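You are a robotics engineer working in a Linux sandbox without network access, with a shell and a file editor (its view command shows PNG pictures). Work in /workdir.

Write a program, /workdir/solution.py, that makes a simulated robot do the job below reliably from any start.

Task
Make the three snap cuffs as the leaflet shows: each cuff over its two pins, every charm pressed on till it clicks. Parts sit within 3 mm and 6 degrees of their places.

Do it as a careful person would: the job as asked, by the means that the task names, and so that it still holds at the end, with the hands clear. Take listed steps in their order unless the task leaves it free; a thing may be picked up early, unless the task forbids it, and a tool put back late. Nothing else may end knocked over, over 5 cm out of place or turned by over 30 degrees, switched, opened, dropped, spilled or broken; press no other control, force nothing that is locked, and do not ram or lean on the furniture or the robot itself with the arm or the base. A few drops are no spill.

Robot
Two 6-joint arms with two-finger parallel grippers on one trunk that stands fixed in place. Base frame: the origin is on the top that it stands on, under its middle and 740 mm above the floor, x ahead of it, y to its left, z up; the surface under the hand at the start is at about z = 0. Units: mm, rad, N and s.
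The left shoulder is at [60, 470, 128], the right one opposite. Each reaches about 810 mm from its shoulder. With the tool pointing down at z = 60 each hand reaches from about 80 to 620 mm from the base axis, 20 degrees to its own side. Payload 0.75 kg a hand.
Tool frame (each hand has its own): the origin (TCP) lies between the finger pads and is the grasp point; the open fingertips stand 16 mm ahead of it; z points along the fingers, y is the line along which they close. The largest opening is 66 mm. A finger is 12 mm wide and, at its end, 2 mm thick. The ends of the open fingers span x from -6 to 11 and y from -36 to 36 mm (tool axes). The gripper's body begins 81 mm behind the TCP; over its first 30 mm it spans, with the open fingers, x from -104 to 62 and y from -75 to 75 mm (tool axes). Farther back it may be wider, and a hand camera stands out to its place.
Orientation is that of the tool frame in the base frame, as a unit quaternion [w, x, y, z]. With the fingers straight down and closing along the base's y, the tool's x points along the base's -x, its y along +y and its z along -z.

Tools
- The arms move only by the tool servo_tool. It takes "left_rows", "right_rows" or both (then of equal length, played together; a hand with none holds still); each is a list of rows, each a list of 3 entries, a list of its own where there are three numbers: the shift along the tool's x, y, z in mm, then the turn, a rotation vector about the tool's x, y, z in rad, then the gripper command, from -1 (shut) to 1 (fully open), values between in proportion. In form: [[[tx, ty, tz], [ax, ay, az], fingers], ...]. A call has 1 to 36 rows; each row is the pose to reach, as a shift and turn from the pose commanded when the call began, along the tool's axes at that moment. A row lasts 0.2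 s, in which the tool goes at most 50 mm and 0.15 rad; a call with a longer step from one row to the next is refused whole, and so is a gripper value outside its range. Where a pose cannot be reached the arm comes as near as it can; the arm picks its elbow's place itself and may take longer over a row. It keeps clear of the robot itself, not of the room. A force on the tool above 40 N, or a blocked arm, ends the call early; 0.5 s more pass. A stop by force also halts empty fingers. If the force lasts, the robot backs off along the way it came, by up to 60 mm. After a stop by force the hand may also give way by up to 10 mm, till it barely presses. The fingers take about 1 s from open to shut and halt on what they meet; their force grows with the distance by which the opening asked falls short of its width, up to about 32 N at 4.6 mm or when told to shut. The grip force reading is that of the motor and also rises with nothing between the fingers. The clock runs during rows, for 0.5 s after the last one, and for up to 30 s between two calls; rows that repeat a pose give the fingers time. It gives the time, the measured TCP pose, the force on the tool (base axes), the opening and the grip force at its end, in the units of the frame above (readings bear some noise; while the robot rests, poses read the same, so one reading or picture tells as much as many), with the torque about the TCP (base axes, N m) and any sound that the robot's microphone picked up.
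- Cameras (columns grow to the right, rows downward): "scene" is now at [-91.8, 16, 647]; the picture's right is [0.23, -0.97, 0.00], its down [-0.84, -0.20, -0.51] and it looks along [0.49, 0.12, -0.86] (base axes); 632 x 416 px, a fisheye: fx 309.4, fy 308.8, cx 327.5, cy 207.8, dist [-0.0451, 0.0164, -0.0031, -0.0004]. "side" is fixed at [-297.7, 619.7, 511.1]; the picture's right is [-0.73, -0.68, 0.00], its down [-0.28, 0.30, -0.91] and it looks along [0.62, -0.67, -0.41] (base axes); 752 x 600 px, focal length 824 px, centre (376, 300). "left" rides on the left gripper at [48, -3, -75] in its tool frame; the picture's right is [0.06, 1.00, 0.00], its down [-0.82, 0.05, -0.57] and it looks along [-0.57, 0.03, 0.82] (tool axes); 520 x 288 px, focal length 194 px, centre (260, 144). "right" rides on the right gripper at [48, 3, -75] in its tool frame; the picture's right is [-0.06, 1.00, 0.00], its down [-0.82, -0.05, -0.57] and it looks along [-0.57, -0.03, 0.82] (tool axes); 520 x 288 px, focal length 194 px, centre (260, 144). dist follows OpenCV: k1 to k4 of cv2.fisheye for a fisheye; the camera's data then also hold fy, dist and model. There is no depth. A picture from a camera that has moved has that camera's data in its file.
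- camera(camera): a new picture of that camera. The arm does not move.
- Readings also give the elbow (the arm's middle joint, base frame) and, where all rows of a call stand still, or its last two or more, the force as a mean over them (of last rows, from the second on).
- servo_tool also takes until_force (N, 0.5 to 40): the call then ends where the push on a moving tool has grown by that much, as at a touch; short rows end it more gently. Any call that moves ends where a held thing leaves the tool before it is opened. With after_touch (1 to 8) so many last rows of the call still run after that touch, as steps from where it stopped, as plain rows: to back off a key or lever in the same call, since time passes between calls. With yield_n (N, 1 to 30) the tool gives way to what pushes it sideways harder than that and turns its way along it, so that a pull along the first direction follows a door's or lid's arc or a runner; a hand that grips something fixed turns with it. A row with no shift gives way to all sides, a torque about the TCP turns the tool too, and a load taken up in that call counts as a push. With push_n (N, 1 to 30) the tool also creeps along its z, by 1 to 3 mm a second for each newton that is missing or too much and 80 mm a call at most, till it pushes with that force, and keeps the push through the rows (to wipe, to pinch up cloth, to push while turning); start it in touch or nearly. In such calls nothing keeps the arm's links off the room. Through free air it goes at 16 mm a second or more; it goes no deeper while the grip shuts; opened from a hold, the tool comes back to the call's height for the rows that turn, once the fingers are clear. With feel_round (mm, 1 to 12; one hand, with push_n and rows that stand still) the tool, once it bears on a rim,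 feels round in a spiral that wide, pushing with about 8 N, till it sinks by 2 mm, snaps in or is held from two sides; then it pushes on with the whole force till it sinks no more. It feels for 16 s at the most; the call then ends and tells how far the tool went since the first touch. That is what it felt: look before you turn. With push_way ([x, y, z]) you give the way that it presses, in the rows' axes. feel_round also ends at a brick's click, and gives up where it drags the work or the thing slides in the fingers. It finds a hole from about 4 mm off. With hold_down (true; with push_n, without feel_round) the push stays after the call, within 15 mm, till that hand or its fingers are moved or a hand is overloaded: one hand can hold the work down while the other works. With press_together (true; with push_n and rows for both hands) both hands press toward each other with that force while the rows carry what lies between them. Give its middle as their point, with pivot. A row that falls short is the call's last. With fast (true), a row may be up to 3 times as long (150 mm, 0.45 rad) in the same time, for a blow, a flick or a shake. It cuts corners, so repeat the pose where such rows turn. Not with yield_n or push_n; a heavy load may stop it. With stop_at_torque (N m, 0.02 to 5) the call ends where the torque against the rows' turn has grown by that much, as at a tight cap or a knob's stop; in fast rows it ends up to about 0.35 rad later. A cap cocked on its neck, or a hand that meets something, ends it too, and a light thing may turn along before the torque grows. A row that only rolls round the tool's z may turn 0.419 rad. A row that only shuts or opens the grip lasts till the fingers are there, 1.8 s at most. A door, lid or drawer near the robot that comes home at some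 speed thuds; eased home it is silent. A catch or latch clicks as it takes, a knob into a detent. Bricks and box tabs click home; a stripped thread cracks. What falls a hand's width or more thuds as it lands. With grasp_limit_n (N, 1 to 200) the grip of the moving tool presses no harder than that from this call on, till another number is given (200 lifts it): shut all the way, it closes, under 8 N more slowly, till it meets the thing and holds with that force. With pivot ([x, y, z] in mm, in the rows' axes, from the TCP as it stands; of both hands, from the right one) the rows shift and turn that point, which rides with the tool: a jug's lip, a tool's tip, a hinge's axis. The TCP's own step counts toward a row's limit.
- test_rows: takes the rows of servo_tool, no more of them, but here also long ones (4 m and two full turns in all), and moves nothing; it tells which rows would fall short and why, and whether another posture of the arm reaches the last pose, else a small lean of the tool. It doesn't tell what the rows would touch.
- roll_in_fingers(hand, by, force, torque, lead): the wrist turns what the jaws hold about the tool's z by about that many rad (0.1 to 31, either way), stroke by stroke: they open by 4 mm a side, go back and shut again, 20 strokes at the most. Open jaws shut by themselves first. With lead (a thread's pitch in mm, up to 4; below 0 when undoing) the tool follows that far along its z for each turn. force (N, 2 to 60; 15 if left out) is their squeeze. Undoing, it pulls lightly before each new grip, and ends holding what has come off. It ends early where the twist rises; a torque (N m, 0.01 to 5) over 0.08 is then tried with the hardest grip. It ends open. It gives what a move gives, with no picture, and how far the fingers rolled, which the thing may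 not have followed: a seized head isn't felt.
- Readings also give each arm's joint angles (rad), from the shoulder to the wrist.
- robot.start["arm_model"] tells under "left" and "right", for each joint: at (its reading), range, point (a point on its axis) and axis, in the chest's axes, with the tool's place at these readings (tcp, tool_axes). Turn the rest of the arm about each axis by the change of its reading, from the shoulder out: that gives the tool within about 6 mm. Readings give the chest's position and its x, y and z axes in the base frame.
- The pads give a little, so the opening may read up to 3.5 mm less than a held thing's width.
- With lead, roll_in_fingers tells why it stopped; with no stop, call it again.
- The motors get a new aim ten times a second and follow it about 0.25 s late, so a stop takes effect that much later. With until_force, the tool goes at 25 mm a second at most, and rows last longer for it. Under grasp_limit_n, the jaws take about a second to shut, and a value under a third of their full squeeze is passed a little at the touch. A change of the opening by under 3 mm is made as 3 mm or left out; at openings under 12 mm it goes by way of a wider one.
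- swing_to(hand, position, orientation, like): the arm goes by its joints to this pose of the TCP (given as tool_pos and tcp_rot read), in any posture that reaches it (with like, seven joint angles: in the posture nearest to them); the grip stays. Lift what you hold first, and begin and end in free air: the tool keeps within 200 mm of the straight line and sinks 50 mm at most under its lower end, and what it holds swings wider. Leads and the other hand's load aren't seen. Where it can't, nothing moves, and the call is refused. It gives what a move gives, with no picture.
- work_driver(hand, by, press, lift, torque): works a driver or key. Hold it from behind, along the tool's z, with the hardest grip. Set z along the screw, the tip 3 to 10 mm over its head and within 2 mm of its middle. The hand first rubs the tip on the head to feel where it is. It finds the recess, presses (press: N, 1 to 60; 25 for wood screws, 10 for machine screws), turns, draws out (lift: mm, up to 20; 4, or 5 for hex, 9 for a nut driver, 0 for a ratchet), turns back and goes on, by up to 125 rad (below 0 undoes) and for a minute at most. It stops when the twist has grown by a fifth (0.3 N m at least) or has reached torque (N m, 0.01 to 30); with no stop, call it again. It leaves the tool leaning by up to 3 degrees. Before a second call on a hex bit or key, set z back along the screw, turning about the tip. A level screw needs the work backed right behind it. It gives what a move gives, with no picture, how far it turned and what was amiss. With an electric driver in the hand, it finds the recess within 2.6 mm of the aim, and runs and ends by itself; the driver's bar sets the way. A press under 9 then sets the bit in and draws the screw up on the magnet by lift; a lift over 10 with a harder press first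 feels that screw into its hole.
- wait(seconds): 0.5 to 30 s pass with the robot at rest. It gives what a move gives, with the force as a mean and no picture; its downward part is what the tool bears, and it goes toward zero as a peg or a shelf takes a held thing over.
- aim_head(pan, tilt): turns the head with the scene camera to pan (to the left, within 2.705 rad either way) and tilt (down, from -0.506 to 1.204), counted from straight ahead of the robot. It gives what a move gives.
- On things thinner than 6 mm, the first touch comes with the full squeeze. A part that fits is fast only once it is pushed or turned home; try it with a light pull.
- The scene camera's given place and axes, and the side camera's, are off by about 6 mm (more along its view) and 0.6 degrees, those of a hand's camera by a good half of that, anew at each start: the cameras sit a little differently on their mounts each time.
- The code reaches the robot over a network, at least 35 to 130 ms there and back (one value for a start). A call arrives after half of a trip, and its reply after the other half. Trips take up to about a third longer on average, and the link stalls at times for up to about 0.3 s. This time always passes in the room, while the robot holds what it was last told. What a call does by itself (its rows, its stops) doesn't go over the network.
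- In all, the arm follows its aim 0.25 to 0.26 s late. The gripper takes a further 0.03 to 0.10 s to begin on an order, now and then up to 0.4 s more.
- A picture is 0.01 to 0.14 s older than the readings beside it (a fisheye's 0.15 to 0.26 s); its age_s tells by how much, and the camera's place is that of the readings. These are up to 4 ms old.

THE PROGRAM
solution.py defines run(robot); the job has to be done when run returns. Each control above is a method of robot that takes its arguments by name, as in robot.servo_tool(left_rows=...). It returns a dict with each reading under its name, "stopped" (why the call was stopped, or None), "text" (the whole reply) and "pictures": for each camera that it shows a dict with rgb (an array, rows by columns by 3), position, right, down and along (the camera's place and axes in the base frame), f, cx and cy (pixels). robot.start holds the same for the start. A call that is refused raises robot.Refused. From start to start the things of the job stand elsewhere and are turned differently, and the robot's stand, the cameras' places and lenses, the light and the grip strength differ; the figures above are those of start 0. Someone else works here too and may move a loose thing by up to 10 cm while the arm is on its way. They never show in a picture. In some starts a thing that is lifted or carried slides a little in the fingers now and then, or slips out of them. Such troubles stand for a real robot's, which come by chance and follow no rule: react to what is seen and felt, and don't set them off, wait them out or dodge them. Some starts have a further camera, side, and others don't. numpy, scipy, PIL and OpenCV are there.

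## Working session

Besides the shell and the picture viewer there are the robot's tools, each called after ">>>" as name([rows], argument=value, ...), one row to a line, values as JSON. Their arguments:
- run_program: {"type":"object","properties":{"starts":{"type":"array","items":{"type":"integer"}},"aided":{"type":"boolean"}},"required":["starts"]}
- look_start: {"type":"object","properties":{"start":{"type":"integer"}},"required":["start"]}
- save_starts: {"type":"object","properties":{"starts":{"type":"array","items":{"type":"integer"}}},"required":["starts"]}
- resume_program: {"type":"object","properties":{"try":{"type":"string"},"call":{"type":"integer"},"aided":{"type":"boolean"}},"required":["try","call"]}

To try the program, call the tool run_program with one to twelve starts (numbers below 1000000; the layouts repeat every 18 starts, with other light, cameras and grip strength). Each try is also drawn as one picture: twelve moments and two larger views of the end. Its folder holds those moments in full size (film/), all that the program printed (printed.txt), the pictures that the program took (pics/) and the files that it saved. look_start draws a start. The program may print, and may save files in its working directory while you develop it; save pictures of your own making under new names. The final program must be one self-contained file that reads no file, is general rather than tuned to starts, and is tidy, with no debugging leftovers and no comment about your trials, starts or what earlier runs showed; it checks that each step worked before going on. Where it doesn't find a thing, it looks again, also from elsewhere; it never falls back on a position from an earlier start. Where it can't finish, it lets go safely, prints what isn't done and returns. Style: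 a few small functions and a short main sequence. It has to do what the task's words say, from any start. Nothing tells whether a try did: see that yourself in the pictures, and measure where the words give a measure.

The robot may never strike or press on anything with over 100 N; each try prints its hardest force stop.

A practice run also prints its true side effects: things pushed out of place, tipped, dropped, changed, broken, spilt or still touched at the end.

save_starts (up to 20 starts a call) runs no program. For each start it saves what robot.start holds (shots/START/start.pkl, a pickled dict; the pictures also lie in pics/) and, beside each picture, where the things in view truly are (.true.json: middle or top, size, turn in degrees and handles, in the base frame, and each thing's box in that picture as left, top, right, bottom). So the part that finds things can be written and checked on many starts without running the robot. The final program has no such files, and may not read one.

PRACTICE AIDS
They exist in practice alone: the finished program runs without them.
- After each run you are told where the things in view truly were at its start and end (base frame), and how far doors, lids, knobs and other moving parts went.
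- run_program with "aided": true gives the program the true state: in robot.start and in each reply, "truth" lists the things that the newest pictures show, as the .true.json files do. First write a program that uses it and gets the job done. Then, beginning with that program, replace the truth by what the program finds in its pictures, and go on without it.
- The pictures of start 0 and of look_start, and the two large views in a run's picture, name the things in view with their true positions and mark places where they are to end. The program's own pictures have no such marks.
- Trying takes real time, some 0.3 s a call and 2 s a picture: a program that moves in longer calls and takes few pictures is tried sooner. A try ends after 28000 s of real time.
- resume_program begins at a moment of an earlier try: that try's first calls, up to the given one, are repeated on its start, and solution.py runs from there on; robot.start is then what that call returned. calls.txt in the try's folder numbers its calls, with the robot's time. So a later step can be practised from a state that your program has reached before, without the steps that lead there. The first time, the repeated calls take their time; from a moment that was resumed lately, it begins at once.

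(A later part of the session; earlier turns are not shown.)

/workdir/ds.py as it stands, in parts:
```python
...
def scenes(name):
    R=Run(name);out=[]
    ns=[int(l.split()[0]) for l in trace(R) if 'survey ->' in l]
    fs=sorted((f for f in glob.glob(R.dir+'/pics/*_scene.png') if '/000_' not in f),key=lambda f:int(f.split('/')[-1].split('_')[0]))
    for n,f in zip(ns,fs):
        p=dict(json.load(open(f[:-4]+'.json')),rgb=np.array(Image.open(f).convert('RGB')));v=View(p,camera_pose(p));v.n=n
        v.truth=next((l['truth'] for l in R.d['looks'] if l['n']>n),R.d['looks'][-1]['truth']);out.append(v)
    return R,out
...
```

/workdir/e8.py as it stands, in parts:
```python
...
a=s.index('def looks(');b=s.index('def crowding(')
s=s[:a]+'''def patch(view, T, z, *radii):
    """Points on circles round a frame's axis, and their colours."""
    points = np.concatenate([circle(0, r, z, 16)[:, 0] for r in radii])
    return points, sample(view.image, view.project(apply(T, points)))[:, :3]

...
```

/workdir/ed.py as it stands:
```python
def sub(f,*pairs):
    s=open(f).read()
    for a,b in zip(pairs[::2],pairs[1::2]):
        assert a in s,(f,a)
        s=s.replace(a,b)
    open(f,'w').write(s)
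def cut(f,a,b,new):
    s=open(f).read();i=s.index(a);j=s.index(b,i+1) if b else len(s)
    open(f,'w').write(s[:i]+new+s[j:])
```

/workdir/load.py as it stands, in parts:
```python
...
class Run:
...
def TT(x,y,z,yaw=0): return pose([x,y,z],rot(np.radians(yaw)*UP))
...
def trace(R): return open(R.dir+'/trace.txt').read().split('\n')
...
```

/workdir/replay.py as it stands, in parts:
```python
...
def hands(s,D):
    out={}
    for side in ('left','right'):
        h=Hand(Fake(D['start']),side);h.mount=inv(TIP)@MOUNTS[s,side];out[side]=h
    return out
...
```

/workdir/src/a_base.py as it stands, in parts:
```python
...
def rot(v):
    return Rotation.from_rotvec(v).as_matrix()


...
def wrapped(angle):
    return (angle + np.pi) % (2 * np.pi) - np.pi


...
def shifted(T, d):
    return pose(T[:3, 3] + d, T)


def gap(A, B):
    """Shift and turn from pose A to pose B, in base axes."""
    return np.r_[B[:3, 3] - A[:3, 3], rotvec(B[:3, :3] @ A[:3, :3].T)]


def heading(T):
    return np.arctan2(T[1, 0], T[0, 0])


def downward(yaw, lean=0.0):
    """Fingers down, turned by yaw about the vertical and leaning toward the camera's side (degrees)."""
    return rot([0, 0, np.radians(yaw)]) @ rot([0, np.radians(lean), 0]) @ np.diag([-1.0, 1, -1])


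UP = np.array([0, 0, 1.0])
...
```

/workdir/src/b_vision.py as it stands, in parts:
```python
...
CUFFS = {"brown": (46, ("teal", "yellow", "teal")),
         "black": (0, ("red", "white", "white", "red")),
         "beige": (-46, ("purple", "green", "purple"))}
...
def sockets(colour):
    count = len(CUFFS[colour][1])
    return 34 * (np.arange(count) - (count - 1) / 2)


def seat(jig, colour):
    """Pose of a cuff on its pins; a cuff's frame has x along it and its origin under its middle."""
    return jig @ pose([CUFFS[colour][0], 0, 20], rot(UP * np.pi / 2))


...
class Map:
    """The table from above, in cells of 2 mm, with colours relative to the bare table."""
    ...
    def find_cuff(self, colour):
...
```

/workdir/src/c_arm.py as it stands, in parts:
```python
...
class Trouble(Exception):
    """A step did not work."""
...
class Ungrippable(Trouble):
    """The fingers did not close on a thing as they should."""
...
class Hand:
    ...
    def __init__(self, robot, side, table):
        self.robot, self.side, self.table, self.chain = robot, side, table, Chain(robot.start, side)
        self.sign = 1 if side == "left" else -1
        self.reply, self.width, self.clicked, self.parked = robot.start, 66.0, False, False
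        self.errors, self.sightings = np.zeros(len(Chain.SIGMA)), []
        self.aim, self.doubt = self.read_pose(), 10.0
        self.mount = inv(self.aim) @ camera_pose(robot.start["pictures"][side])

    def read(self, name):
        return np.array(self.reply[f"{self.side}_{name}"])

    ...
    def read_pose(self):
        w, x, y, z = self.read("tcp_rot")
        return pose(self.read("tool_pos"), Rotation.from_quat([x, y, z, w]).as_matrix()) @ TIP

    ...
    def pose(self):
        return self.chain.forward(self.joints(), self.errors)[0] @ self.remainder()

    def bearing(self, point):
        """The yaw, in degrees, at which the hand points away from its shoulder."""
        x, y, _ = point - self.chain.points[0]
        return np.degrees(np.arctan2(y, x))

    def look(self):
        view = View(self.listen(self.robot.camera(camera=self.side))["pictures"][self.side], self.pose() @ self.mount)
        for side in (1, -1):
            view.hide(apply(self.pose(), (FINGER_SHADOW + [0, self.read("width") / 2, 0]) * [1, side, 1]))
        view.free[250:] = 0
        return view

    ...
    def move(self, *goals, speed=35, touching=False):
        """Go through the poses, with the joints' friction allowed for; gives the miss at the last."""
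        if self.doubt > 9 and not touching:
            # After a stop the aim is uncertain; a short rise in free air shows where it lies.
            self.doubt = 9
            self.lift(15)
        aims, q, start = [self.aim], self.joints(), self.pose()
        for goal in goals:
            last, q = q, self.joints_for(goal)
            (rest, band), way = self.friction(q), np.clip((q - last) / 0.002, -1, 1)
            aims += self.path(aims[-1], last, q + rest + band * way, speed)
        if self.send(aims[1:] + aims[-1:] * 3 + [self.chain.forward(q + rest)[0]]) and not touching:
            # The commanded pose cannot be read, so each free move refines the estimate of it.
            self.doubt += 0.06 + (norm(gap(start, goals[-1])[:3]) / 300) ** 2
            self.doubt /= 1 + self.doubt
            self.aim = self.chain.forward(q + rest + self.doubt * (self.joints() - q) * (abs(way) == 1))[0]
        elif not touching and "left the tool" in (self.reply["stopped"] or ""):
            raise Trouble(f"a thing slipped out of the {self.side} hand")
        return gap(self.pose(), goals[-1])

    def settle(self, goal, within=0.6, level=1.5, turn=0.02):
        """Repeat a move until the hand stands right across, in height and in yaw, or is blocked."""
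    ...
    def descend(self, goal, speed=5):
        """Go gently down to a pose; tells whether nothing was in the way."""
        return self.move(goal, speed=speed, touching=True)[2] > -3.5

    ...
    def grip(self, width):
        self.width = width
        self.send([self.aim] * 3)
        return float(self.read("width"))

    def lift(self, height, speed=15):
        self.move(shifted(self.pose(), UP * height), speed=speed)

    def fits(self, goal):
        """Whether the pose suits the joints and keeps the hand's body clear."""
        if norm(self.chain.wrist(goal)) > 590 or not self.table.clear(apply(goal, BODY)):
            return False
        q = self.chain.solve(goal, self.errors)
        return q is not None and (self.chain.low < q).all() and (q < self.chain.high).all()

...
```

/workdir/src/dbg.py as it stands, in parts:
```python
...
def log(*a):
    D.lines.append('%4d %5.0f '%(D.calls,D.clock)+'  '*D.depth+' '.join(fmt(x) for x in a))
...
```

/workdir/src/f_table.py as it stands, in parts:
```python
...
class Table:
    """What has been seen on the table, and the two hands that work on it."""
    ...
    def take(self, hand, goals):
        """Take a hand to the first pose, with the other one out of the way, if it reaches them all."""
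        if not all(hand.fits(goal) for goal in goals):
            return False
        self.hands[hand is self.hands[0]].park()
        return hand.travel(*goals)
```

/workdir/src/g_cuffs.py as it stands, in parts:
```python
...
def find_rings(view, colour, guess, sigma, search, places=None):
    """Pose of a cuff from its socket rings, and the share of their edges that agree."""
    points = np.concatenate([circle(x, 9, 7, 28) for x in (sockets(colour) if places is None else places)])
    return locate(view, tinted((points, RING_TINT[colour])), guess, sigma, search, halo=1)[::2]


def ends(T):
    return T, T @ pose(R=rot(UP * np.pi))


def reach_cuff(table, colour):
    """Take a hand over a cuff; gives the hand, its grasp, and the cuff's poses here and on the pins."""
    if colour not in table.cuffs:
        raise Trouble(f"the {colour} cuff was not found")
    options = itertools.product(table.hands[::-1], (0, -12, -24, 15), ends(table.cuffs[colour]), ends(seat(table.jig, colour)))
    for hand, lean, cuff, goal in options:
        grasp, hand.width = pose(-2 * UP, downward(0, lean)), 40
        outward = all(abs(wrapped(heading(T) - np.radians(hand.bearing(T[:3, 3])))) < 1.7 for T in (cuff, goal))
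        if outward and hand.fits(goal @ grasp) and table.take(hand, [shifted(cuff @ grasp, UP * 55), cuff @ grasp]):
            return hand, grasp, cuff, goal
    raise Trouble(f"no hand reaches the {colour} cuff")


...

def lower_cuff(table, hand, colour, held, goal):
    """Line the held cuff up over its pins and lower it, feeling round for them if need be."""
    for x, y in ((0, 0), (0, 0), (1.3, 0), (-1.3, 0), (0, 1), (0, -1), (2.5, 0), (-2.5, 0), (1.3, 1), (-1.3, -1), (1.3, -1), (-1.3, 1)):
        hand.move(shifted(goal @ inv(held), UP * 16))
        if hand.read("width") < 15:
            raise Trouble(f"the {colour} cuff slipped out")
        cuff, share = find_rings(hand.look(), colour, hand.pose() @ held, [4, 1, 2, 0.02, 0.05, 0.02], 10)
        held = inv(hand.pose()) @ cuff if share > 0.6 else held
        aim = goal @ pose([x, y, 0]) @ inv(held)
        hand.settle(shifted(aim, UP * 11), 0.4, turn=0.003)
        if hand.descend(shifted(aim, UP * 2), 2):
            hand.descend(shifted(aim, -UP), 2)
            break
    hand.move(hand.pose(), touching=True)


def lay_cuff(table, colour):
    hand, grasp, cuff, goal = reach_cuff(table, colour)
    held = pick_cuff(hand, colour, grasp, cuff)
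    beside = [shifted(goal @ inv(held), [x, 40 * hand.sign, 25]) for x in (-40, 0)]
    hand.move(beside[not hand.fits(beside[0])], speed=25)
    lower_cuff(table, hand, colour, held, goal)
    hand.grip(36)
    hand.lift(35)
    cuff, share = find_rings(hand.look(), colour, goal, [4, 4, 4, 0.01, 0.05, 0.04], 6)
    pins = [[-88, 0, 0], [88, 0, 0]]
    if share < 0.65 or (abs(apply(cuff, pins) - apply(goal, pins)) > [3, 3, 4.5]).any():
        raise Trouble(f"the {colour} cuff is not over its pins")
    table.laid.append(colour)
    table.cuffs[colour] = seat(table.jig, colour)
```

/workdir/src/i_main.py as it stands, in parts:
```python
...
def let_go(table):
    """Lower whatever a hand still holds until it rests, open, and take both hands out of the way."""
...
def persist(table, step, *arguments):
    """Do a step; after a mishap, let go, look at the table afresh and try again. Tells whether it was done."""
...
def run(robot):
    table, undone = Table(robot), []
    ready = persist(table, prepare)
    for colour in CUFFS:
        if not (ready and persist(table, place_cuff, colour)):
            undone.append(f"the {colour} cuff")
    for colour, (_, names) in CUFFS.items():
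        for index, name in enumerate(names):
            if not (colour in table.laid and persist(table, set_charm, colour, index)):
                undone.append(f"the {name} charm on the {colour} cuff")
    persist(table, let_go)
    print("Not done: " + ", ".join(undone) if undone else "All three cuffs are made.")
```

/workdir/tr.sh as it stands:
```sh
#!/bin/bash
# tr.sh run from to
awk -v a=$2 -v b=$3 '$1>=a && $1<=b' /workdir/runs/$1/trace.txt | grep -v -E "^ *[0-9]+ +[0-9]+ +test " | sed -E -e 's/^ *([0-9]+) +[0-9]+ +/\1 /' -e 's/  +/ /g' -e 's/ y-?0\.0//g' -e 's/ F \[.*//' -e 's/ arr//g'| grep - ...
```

View /workdir/v/a.png

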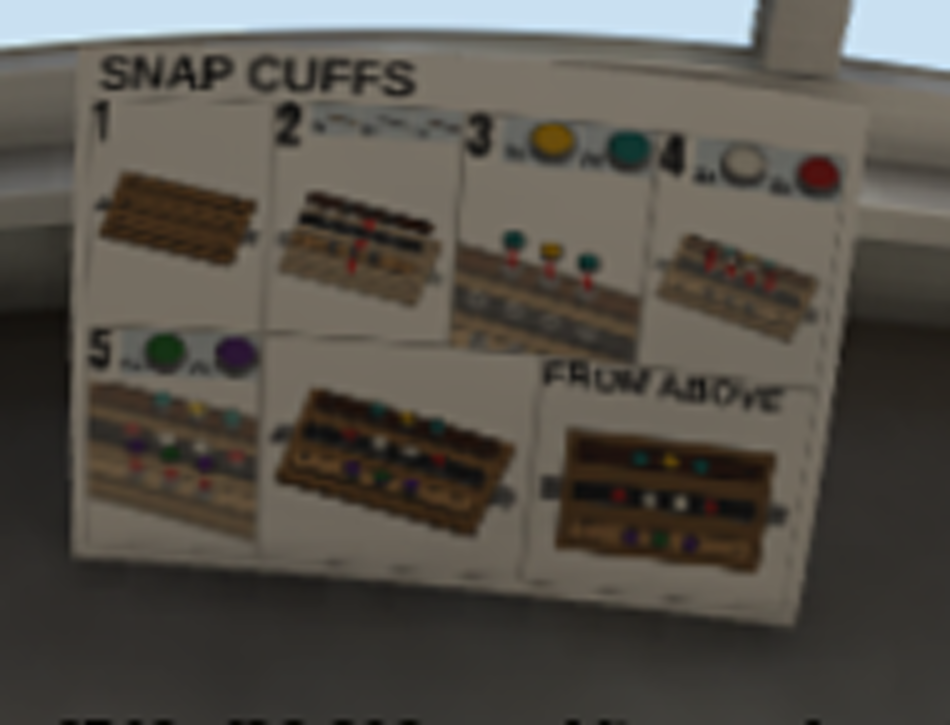

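```bash
cd /workdir; cat > t.py <<'E'
from ds import *
for s in (0,4,9,14,16,7):
    R,vs=scenes('028_start%d'%s);M=np.eye(4)
    for v in (vs[0],vs[-1]):
        m=Map(v,21);o=[]
        for c in CUFFS:
            T,sc=m.find_cuff(c);o.append('%s (%.0f %.0f y%.0f) %.2f'%(c,*T[:2,3],np.degrees(heading(T)),sc))
        print(s,v.n,*o)
for s,n,col,g in ((0,131,'brown',(334,98,16,-50)),(0,187,'black',(284,50,16,-90)),(0,239,'beige',(310,176,16,-22.5)),(14,142,'black',(286,104,16,-62.5)),(16,173,'black',(286,198,16,-2.5)),(4,130,'black',(336,192,16,-40)),(16,98,'brown',(282,-20,16,-90)),(9,186,'beige',(300,224,16,-7.5))):
    v=Run('028_start%d'%s).v(n);T=TT(*g)
    for k in range(2):
        T2,sh=find_rings(v,col,T,[10,10,8,.3,.12,.06],24 if k==0 else 8);T=T2
        print(s,n,col,T2[:3,3].round(1),'roll %.0f pitch %.0f'%(np.degrees(np.arcsin(T2[2,1])),np.degrees(np.arcsin(T2[2,0]))),round(sh,2),[t['tilt'] for t in v.truth if t['name'].startswith(col+' leather')])
E
python t.py
```

```text
0 9 brown (356 192 y20) 0.66 black (328 274 y20) 0.70 beige (342 234 y20) 0.75
0 267 brown (338 100 y-50) 0.56 black (286 50 y-90) 0.75 beige (312 176 y-22) 0.70
4 9 brown (330 174 y-15) 0.59 black (354 256 y-18) 0.60 beige (342 216 y-15) 0.74
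4 206 brown (362 -6 y-90) 0.65 black (332 196 y-40) 0.68 beige (346 226 y-22) 0.47
9 9 brown (300 182 y-5) 0.63 black (308 266 y-5) 0.66 beige (304 224 y-5) 0.72
9 226 brown (358 -24 y-90) 0.57 black (304 250 y-10) 0.74 beige (300 222 y-5) 0.70
14 9 brown (242 184 y-10) 0.64 black (258 268 y-10) 0.71 beige (250 226 y-10) 0.72
14 195 brown (370 -20 y-90) 0.69 black (12 300 y-88) 0.38 beige (248 212 y-18) 0.64
16 9 brown (280 132 y-5) 0.65 black (288 216 y-5) 0.68 beige (284 176 y-5) 0.74
16 254 brown (282 -22 y-88) 0.74 black (288 192 y-5) 0.76 beige (288 168 y-5) 0.77
7 9 brown (292 188 y-18) 0.67 black (318 266 y-18) 0.67 beige (306 228 y-18) 0.75
7 165 brown (352 0 y-90) 0.66 black (306 0 y-88) 0.58 beige (264 100 y-65) 0.72
0 131 brown [329.5  97.2  21.3] roll 29 pitch 8 0.92 [28]
0 131 brown [329.5  97.2  21.3] roll 29 pitch 8 0.92 [28]
0 187 black [285.   50.3  16.7] roll 25 pitch 0 0.97 [22]
0 187 black [285.   50.3  16.7] roll 25 pitch 0 0.97 [22]
0 239 beige [310.1 177.2  11.8] roll -3 pitch -5 0.85 [10]
0 239 beige [310.1 177.2  11.8] roll -4 pitch -5 0.85 [10]
14 142 black [286.7 101.   15.9] roll 10 pitch 5 0.9 [10]
14 142 black [286.7 101.   15.9] roll 10 pitch 5 0.9 [10]
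16 173 black [277.1 194.9  19.5] roll -17 pitch -0 0.95 [17]
16 173 black [277.1 194.9  19.5] roll -17 pitch -0 0.95 [17]
4 130 black [330.1 188.1  20.4] roll 8 pitch -3 0.91 [8]
4 130 black [330.2 188.1  20.3] roll 8 pitch -3 0.92 [8]
16 98 brown [281.  -21.5  12.3] roll -0 pitch -0 0.83 [0]
16 98 brown [281.  -21.5  12.3] roll -0 pitch -0 0.83 [0]
9 186 beige [297.6 231.   15.3] roll 0 pitch 2 1.0 [0]
9 186 beige [297.6 231.   15.3] roll 0 pitch 2 1.0 [0]
```

```bash
cd /workdir; cat > t.py <<'E'
from ds import *
R,vs=scenes('028_start14');v=vs[-1]
im=v.picture['rgb'][130:260,200:440,::-1];cv2.imwrite('v/a.png',cv2.resize(im,None,fx=4,fy=4,interpolation=cv2.INTER_CUBIC))
print([t for t in R.d['looks'][-8]['truth'] if 'black l' in t['name']])
E
python t.py; ./tr.sh 028_start14 152 196 "park|survey|settle" 130 | head -40
```

```text
[{'name': 'black leather cuff', 'centre': [280.0, 48.0, 16.0], 'size': [204.0, 24.0, 7.0], 'yaw': -90.0, 'tilt': 180, 'foot_top_z': [12.0, 19.0]}]
153 move T(300.0 470.0 260.0 y180.0 t0) miss [ 2.4 1.3 4.7 1.1 -0.6 -0.2]
156 clear_jig 
156 lay_cuff black
156 reach_cuff black
158 move T(288.0 106.0 69.0 y117.5 t0) miss [ 1. -2.5 5.8 -0.8 0.4 0.2]
158 reach_cuff -> [L T(-0.0 -0.0 -2.0 y180.0 t0) T(288.0 106.0 16.0 y-62.5 t0) T(318.0 -20.0 20.0 y-90.0 t0)]
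158 pick_cuff L black T(-0.0 -0.0 -2.0 y180.0 t0) T(288.0 106.0 16.0 y-62.5 t0)
159 rings -> v159 black T(285.1 100.9 16.9 y-65.3 t3) [-2.9 -5.1 0.9 -2.8 -1.8 -2.8] 0.86
163 rings -> v163 black T(285.3 100.5 15.7 y-65.4 t4) [ 0.2 -0.4 -1.1 -0.6 -1. -0. ] 0.88
166 move T(285.4 100.4 13.7 y114.6 t4) miss [ 1.1 -2.2 0.1 -0.2 0.1 0.3]
167 grip -> 0 22.90
168 pick_cuff -> T(-2.4 -0.9 -1.9 y179.7 t0)
169 >> STOP stopped in row 8 (left hand): the held thing left the tool; the commanded pose is now the measured one
169 lay_cuff !! Trouble('a thing slipped out of the left hand')
169 let_go 
172 move T(300.0 470.0 260.0 y180.0 t0) miss [ 3.8 0.3 8.5 1.1 -0.6 -0.3]
175 clear_jig 
175 lay_cuff black
175 reach_cuff black
175 reach_cuff !! Trouble('the black cuff was not found')
175 lay_cuff !! Trouble('the black cuff was not found')
175 clear_jig 
175 lay_cuff beige
175 reach_cuff beige
177 reach_cuff -> [L T(-0.0 -0.0 -2.0 y180.0 t0) T(246.0 224.0 16.0 y-10.0 t0) T(272.0 -20.0 20.0 y-90.0 t0)]
177 pick_cuff L beige T(-0.0 -0.0 -2.0 y180.0 t0) T(246.0 224.0 16.0 y-10.0 t0)
178 rings -> v178 beige T(249.1 223.9 14.6 y-10.4 t2) [ 3.1 -0.1 -1.4 -0.2 -1.6 -0.4] 0.86
179 move T(249.1 223.9 37.6 y169.6 t2) miss [-3.8 3.6 -4.1 0.2 0.4 -0. ]
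182 rings -> v182 beige T(249.2 223.3 15.0 y-10.4 t2) [ 0.2 -0.6 0.4 -0.1 -0.5 0.1] 0.75
185 move T(249.3 223.3 13.0 y169.6 t2) miss [-1. -1.5 0.5 0.2 -0. -0.2]
186 grip -> 0 22.90
187 pick_cuff -> T(0.8 -1.8 -2.4 y-179.8 t0)
189 grip -> 50 49.70
189 DROPPED beige 0.09 T(250.8 208.0 43.8 y162.2 t2)
190 grip -> 0 0.00
190 lay_cuff !! Trouble('dropped on purpose')
190 let_go 
195 clear_jig 
195 lay_cuff beige
195 reach_cuff beige
```

View /workdir/v/a.png

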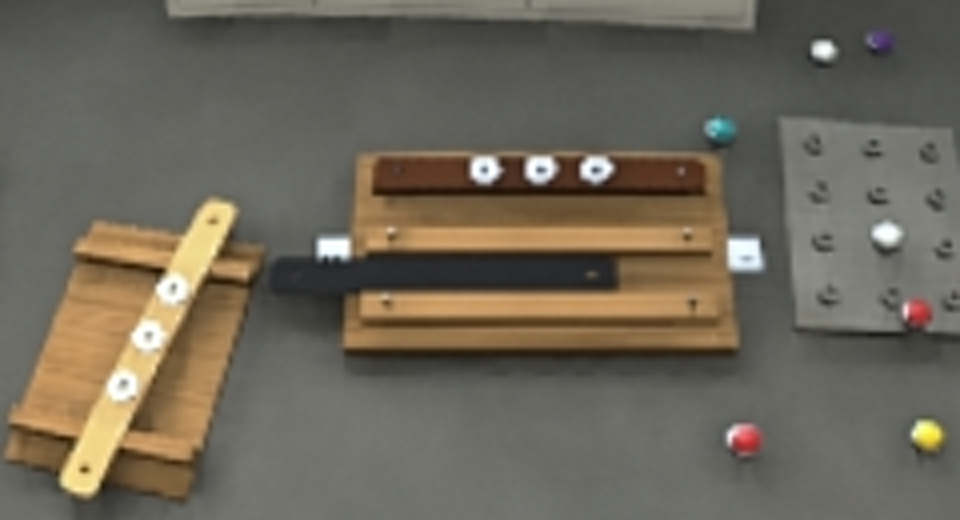

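```bash
cd /workdir; cat > e9.py <<'E'
from ed import *
cut('src/g_cuffs.py','def reach_cuff(','def lower_cuff(','''def reach_cuff(table, colour, by_ring):
    """Take a hand over a cuff; gives the hand, its grasp, and the cuff's poses here and on the pins."""
    if colour not in table.cuffs:
        raise Trouble(f"the {colour} cuff was not found")
    options = itertools.product(table.hands[::-1], (0, -12, -24, 15), ends(table.cuffs[colour]), ends(seat(table.jig, colour)))
    for hand, lean, cuff, goal in options:
        grasp = pose([sockets(colour)[1], 0, 2.7], downward(90, lean)) if by_ring else pose(-2 * UP, downward(0, lean))
        hand.width = 32 if by_ring else 40
        outward = all(abs(wrapped(heading(T @ grasp) - np.radians(180 + hand.bearing(T[:3, 3])))) < 1.7 for T in (cuff, goal))
        if outward and hand.fits(goal @ grasp) and table.take(hand, [shifted(cuff @ grasp, UP * 55), cuff @ grasp]):
            return hand, grasp, cuff, goal
    raise Trouble(f"no hand reaches the {colour} cuff")


def pick_cuff(table, colour, by_ring):
    """Grip a cuff across its middle or, where it lies awry, by a socket ring; gives the hand and its poses in it and on the pins."""
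    hand, grasp, cuff, goal = reach_cuff(table, colour, by_ring)
    for height, search in ((25, 24), (12, 8)):
        cuff, share = find_rings(hand.look(), colour, cuff, [10, 10, 8, *((0.3, 0.12) if by_ring else (0.01, 0.02)), 0.06], search)
        aim = shifted(cuff @ grasp, UP * max(0, 0.5 - (cuff @ grasp)[2, 3]))
        if share < 0.65 or not hand.fits(aim):
            raise Ungrippable(f"the {colour} cuff is not where it was seen")
        hand.settle(shifted(aim, UP * height), 1.2)
    if not (hand.descend(aim) and (14 if by_ring else 19) < hand.grip(0) < 27):
        hand.grip(32 if by_ring else 40)
        raise Ungrippable(f"the {colour} cuff was not gripped")
    held = inv(hand.pose()) @ cuff
    hand.lift(45 - cuff[2, 3])
    return hand, held, goal


''')
sub('src/g_cuffs.py','''    hand, grasp, cuff, goal = reach_cuff(table, colour)
    held = pick_cuff(hand, colour, grasp, cuff)
''','''    try:
        hand, held, goal = pick_cuff(table, colour, False)
    except Ungrippable:
        hand, held, goal = pick_cuff(table, colour, True)
''','hand.read("width") < 15','hand.read("width") < 14')
sub('src/c_arm.py','self.read_pose(), 10.0','self.read_pose(), 9.0','''            self.lift(15)
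''','''            with contextlib.suppress(Unreachable):
                self.lift(15)
''')
sub('src/i_main.py','''    for colour in CUFFS:
        if not (ready''','''    for colour in sorted(CUFFS, key=lambda colour: norm(gap(table.jig, table.cuffs[colour])[:2]) if colour in table.cuffs else np.inf):
        if not (ready''')
E
python e9.py; cat > src/x9.py <<'E'
def trial(robot):
    G=globals();rng=np.random.default_rng(int(robot.start['left_tool_pos'][0]*10));real=G['pick_cuff'];dropped=[]
    def pick_cuff_(table,colour,by_ring):
        hand,held,goal=real(table,colour,by_ring)
        if colour in dropped: return hand,held,goal
        dropped.append(colour);a=hand.pose();b=shifted(goal@inv(held),[-20,40,25])
        t=rng.uniform(.05,1);g=gap(a,b)*t;hand.move(pose(a[:3,3]+g[:3],rot(g[3:])@a[:3,:3]),speed=25)
        hand.grip(50);log('DROPPED',colour,t,hand.pose());hand.grip(0);raise Trouble('dropped on purpose')
    G['pick_cuff']=pick_cuff_
    table=Table(robot);persist(table,prepare)
    for colour in ('brown','beige','black'): print(colour,persist(table,place_cuff,colour))
    let_go(table)
E
./mk src/x9.py
```

```text
(no output)
```

>>> run_program(starts=[0,4,9,14,16], aided=true)

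```text
start 0: the program ran to its end; ended at 433 s after 256 calls; force stops 0; side effects: none; picture: runs/029_start0/film.png
truly, at the start (base frame, mm): brown leather cuff middle [356.0, 185.0, 20.0], turned 19.0 degrees; black leather cuff middle [328.0, 265.0, 20.0], turned 19.0 degrees; beige leather cuff middle [342.0, 225.0, 20.0], turned 19.0 degrees; teal snap charm middle [324.0, 4.0, 19.0], turned 10.0 degrees; yellow snap charm middle [164.0, -53.0, 7.0], turned -123.0 degrees; teal snap charm middle [438.0, -206.0, 7.0], turned -95.0 degrees; red snap charm middle [348.0, -277.0, 15.0], turned -75.0 degrees; white snap charm middle [299.0, -130.0, 13.0], turned -133.0 degrees; white snap charm middle [157.0, -115.0, 7.0], turned 87.0 degrees; red snap charm middle [183.0, 37.0, 7.0], turned -165.0 degrees; purple snap charm middle [281.0, 15.0, 19.0], turned 57.0 degrees; green snap charm middle [458.0, -375.0, 7.0], turned 90.0 degrees; purple snap charm middle [321.0, -405.0, 7.0], turned -180.0 degrees; charm board middle [279.0, -251.0, 7.0], turned -96.0 degrees; cuff leaflet middle [576.0, 95.0, 133.0], turned -89.0 degrees; cuff rest middle [342.0, 225.0, 8.0], turned -71.0 degrees
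truly, at the end (base frame, mm): brown leather cuff middle [351.0, -10.0, 24.0], turned -90.0 degrees; black leather cuff middle [306.0, -10.0, 24.0], turned -90.0 degrees; beige leather cuff middle [258.0, -10.0, 24.0], turned -90.0 degrees; teal snap charm middle [195.0, 155.0, 7.0], turned -56.0 degrees; yellow snap charm middle [164.0, -53.0, 7.0], turned -123.0 degrees; teal snap charm middle [438.0, -206.0, 7.0], turned -95.0 degrees; red snap charm middle [348.0, -277.0, 15.0], turned -75.0 degrees; white snap charm middle [299.0, -130.0, 13.0], turned -133.0 degrees; white snap charm middle [157.0, -115.0, 7.0], turned 87.0 degrees; red snap charm middle [183.0, 37.0, 7.0], turned -165.0 degrees; purple snap charm middle [187.0, 105.0, 7.0], turned -10.0 degrees; green snap charm middle [458.0, -375.0, 7.0], turned 90.0 degrees; purple snap charm middle [321.0, -405.0, 7.0], turned -180.0 degrees; red letter bead middle [291.0, 502.0, 15.0], turned -90.0 degrees; blue letter bead middle [291.0, 426.0, 15.0], turned -90.0 degrees; purple letter bead middle [253.0, 464.0, 15.0], turned -90.0 degrees
Trouble: dropped on purpose
brown True
Trouble: dropped on purpose
beige True
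Trouble: dropped on purpose
black True
calls 256 tests 36 clock 433.2 cpu 22 snaps 0

start 4: the program ran to its end; ended at 330 s after 193 calls; force stops 0; side effects: none; picture: runs/029_start4/film.png
truly, at the start (base frame, mm): brown leather cuff middle [324.0, 172.0, 20.0], turned -16.0 degrees; black leather cuff middle [347.0, 252.0, 20.0], turned -16.0 degrees; beige leather cuff middle [336.0, 212.0, 20.0], turned -16.0 degrees; teal snap charm middle [407.0, -18.0, 7.0], turned -116.0 degrees; yellow snap charm middle [179.0, -102.0, 7.0], turned -38.0 degrees; teal snap charm middle [328.0, -213.0, 7.0], turned -71.0 degrees; white snap charm middle [68.0, -265.0, 7.0], turned -63.0 degrees; white snap charm middle [395.0, -201.0, 7.0], turned 42.0 degrees; red snap charm middle [195.0, 14.0, 7.0], turned -177.0 degrees; purple snap charm middle [384.0, -366.0, 7.0], turned -64.0 degrees; green snap charm middle [265.0, -146.0, 15.0], turned 96.0 degrees; purple snap charm middle [211.0, -15.0, 7.0], turned 48.0 degrees; cuff rest middle [336.0, 212.0, 8.0], turned -106.0 degrees; charm board middle [206.0, -221.0, 7.0], turned -78.0 degrees; orange letter bead middle [329.0, 388.0, 15.0], turned -90.0 degrees; yellow letter bead middle [367.0, 388.0, 15.0], turned -90.0 degrees
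truly, at the end (base frame, mm): brown leather cuff middle [351.0, -10.0, 24.0], turned -90.0 degrees; black leather cuff middle [306.0, -10.0, 24.0], turned -90.0 degrees; beige leather cuff middle [260.0, -9.0, 24.0], turned -90.0 degrees; teal snap charm middle [407.0, -18.0, 7.0], turned -116.0 degrees; yellow snap charm middle [179.0, -102.0, 7.0], turned -38.0 degrees; teal snap charm middle [328.0, -213.0, 7.0], turned -71.0 degrees; red snap charm middle [436.0, -374.0, 7.0], turned 178.0 degrees; white snap charm middle [68.0, -265.0, 7.0], turned -63.0 degrees; white snap charm middle [395.0, -201.0, 7.0], turned 42.0 degrees; red snap charm middle [195.0, 14.0, 7.0], turned -177.0 degrees; purple snap charm middle [384.0, -366.0, 7.0], turned -64.0 degrees; green snap charm middle [265.0, -146.0, 15.0], turned 96.0 degrees; purple snap charm middle [211.0, -15.0, 7.0], turned 48.0 degrees; teal round bead middle [291.0, 464.0, 15.0], turned 90.0 degrees; white round bead middle [329.0, 464.0, 15.0], turned 90.0 degrees; red letter bead middle [291.0, 502.0, 15.0], turned -90.0 degrees
Trouble: dropped on purpose
brown True
Trouble: dropped on purpose
beige True
Trouble: dropped on purpose
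black True
calls 193 tests 28 clock 330.5 cpu 20 snaps 0

start 9: the program ran to its end; ended at 549 s after 325 calls; force stops 0; side effects: none; picture: runs/029_start9/film.png
truly, at the start (base frame, mm): brown leather cuff middle [292.0, 197.0, 20.0], turned -5.0 degrees; black leather cuff middle [299.0, 280.0, 20.0], turned -5.0 degrees; beige leather cuff middle [296.0, 238.0, 20.0], turned -5.0 degrees; teal snap charm middle [425.0, -6.0, 7.0], turned -48.0 degrees; yellow snap charm middle [158.0, -124.0, 7.0], turned 122.0 degrees; teal snap charm middle [498.0, -161.0, 7.0], turned 83.0 degrees; red snap charm middle [288.0, -156.0, 7.0], turned 77.0 degrees; white snap charm middle [216.0, 66.0, 7.0], turned -157.0 degrees; white snap charm middle [401.0, -111.0, 7.0], turned -19.0 degrees; red snap charm middle [370.0, 14.0, 19.0], turned 138.0 degrees; purple snap charm middle [424.0, -261.0, 7.0], turned 38.0 degrees; green snap charm middle [160.0, -307.0, 7.0], turned 132.0 degrees; purple snap charm middle [173.0, -358.0, 7.0], turned 168.0 degrees; cuff rest middle [296.0, 238.0, 8.0], turned -95.0 degrees; cuff leaflet middle [588.0, 112.0, 133.0], turned -80.0 degrees; charm board middle [310.0, -245.0, 7.0], turned -90.0 degrees
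truly, at the end (base frame, mm): brown leather cuff middle [352.0, -10.0, 24.0], turned -90.0 degrees; black leather cuff middle [305.0, -10.0, 24.0], turned -90.0 degrees; beige leather cuff middle [259.0, -9.0, 24.0], turned -90.0 degrees; teal snap charm middle [425.0, -6.0, 7.0], turned -48.0 degrees; yellow snap charm middle [158.0, -124.0, 7.0], turned 122.0 degrees; teal snap charm middle [498.0, -161.0, 7.0], turned 83.0 degrees; red snap charm middle [288.0, -156.0, 7.0], turned 77.0 degrees; white snap charm middle [216.0, 66.0, 7.0], turned -157.0 degrees; white snap charm middle [401.0, -111.0, 7.0], turned -19.0 degrees; red snap charm middle [207.0, 131.0, 7.0], turned -112.0 degrees; purple snap charm middle [424.0, -261.0, 7.0], turned 38.0 degrees; green snap charm middle [160.0, -307.0, 7.0], turned 132.0 degrees; purple snap charm middle [173.0, -358.0, 7.0], turned 168.0 degrees; teal round bead middle [291.0, 464.0, 15.0], turned 90.0 degrees; red letter bead middle [291.0, 502.0, 15.0], turned -90.0 degrees; white round bead middle [329.0, 464.0, 15.0], turned 90.0 degrees
Trouble: dropped on purpose
brown True
Trouble: dropped on purpose
beige True
Trouble: dropped on purpose
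Trouble: the black cuff is not over its pins
black True
calls 325 tests 30 clock 549.5 cpu 24 snaps 0

start 14: the program ran to its end; ended at 361 s after 207 calls; force stops 0; side effects: none; picture: runs/029_start14/film.png
truly, at the start (base frame, mm): brown leather cuff middle [228.0, 192.0, 20.0], turned -10.0 degrees; black leather cuff middle [243.0, 275.0, 20.0], turned -10.0 degrees; beige leather cuff middle [236.0, 233.0, 20.0], turned -10.0 degrees; teal snap charm middle [431.0, -355.0, 7.0], turned 50.0 degrees; yellow snap charm middle [178.0, -234.0, 7.0], turned -46.0 degrees; teal snap charm middle [397.0, -129.0, 7.0], turned 69.0 degrees; red snap charm middle [177.0, -125.0, 7.0], turned 101.0 degrees; white snap charm middle [469.0, -209.0, 7.0], turned -106.0 degrees; white snap charm middle [308.0, -225.0, 18.0], turned 38.0 degrees; red snap charm middle [255.0, -236.0, 15.0], turned -165.0 degrees; purple snap charm middle [481.0, -254.0, 7.0], turned 10.0 degrees; green snap charm middle [148.0, -305.0, 7.0], turned 109.0 degrees; purple snap charm middle [326.0, -389.0, 7.0], turned 92.0 degrees; black round bead middle [367.0, 502.0, 15.0], turned 90.0 degrees; pink letter bead middle [367.0, 426.0, 15.0], turned -90.0 degrees; white round bead middle [329.0, 464.0, 15.0], turned 90.0 degrees
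truly, at the end (base frame, mm): brown leather cuff middle [351.0, -10.0, 24.0], turned -90.0 degrees; black leather cuff middle [305.0, -10.0, 24.0], turned -90.0 degrees; beige leather cuff middle [259.0, -10.0, 24.0], turned -90.0 degrees; teal snap charm middle [431.0, -355.0, 7.0], turned 50.0 degrees; yellow snap charm middle [178.0, -234.0, 7.0], turned -46.0 degrees; teal snap charm middle [397.0, -129.0, 7.0], turned 69.0 degrees; red snap charm middle [177.0, -125.0, 7.0], turned 101.0 degrees; white snap charm middle [469.0, -209.0, 7.0], turned -106.0 degrees; white snap charm middle [308.0, -225.0, 18.0], turned 38.0 degrees; red snap charm middle [255.0, -236.0, 15.0], turned -165.0 degrees; purple snap charm middle [481.0, -254.0, 7.0], turned 10.0 degrees; green snap charm middle [148.0, -305.0, 7.0], turned 109.0 degrees; purple snap charm middle [326.0, -389.0, 7.0], turned 92.0 degrees; teal round bead middle [291.0, 464.0, 15.0], turned 90.0 degrees; red letter bead middle [291.0, 502.0, 15.0], turned -90.0 degrees; purple letter bead middle [253.0, 464.0, 15.0], turned -90.0 degrees
Trouble: dropped on purpose
brown True
Trouble: dropped on purpose
beige True
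Trouble: dropped on purpose
black True
calls 207 tests 27 clock 361.1 cpu 19 snaps 0

start 16: the program ran to its end; ended at 341 s after 201 calls; force stops 0; side effects: none; picture: runs/029_start16/film.png
truly, at the start (base frame, mm): brown leather cuff middle [274.0, 135.0, 20.0], turned -4.0 degrees; black leather cuff middle [280.0, 219.0, 20.0], turned -4.0 degrees; beige leather cuff middle [277.0, 177.0, 20.0], turned -4.0 degrees; teal snap charm middle [305.0, -404.0, 7.0], turned 52.0 degrees; yellow snap charm middle [330.0, -183.0, 7.0], turned 7.0 degrees; teal snap charm middle [135.0, -88.0, 7.0], turned 99.0 degrees; red snap charm middle [531.0, -260.0, 7.0], turned 68.0 degrees; white snap charm middle [123.0, -273.0, 7.0], turned 65.0 degrees; white snap charm middle [400.0, -75.0, 7.0], turned -124.0 degrees; red snap charm middle [337.0, -140.0, 7.0], turned -33.0 degrees; purple snap charm middle [332.0, -380.0, 7.0], turned -140.0 degrees; green snap charm middle [391.0, -191.0, 7.0], turned -45.0 degrees; purple snap charm middle [67.0, -329.0, 7.0], turned -150.0 degrees; cuff rest middle [277.0, 177.0, 8.0], turned -94.0 degrees; cuff leaflet middle [570.0, 37.0, 133.0], turned -77.0 degrees; charm board middle [260.0, -295.0, 7.0], turned -90.0 degrees
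truly, at the end (base frame, mm): brown leather cuff middle [301.0, -60.0, 23.0], turned -90.0 degrees; black leather cuff middle [256.0, -60.0, 24.0], turned -90.0 degrees; beige leather cuff middle [210.0, -59.0, 24.0], turned -90.0 degrees; teal snap charm middle [305.0, -404.0, 7.0], turned 52.0 degrees; yellow snap charm middle [330.0, -183.0, 7.0], turned 7.0 degrees; teal snap charm middle [135.0, -88.0, 7.0], turned 99.0 degrees; red snap charm middle [531.0, -260.0, 7.0], turned 68.0 degrees; white snap charm middle [123.0, -273.0, 7.0], turned 65.0 degrees; white snap charm middle [400.0, -75.0, 7.0], turned -124.0 degrees; red snap charm middle [337.0, -140.0, 7.0], turned -33.0 degrees; purple snap charm middle [332.0, -380.0, 7.0], turned -140.0 degrees; green snap charm middle [391.0, -191.0, 7.0], turned -45.0 degrees; purple snap charm middle [67.0, -329.0, 7.0], turned -150.0 degrees; black round bead middle [317.0, 452.0, 15.0], turned 90.0 degrees; black round bead middle [279.0, 452.0, 15.0], turned 90.0 degrees; white round bead middle [279.0, 414.0, 15.0], turned 90.0 degrees
Trouble: dropped on purpose
brown True
Trouble: dropped on purpose
beige True
Trouble: dropped on purpose
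black True
calls 201 tests 29 clock 341.1 cpu 20 snaps 0
```

```bash
cd /workdir; ./mk; cat > sum.sh <<'E'
#!/bin/bash
for r in /workdir/runs/$1_*; do t=$r/trace.txt; echo "${r##*/}: insF $(grep -c 'insert -> False' $t) pushF $(grep -c 'push_home -> False' $t) none $(grep -c 'inspect -> None' $t) surv $(grep -c 'survey ->' $t) turn $(grep -c 'turn_over  Charm' $t) stage $(grep -c 'stage -> ' $t) missgrip $(grep -c 'close_on -> None' $t) oor $(grep -c 'out of reach,' $t) stop $(grep -c STOP $t); $(grep -h heard $t | grep -v snap | awk '{print $1,$5,$6,$7}' | tr '\n' ';')"; done
E
chmod +x sum.sh
```

```text
(no output)
```

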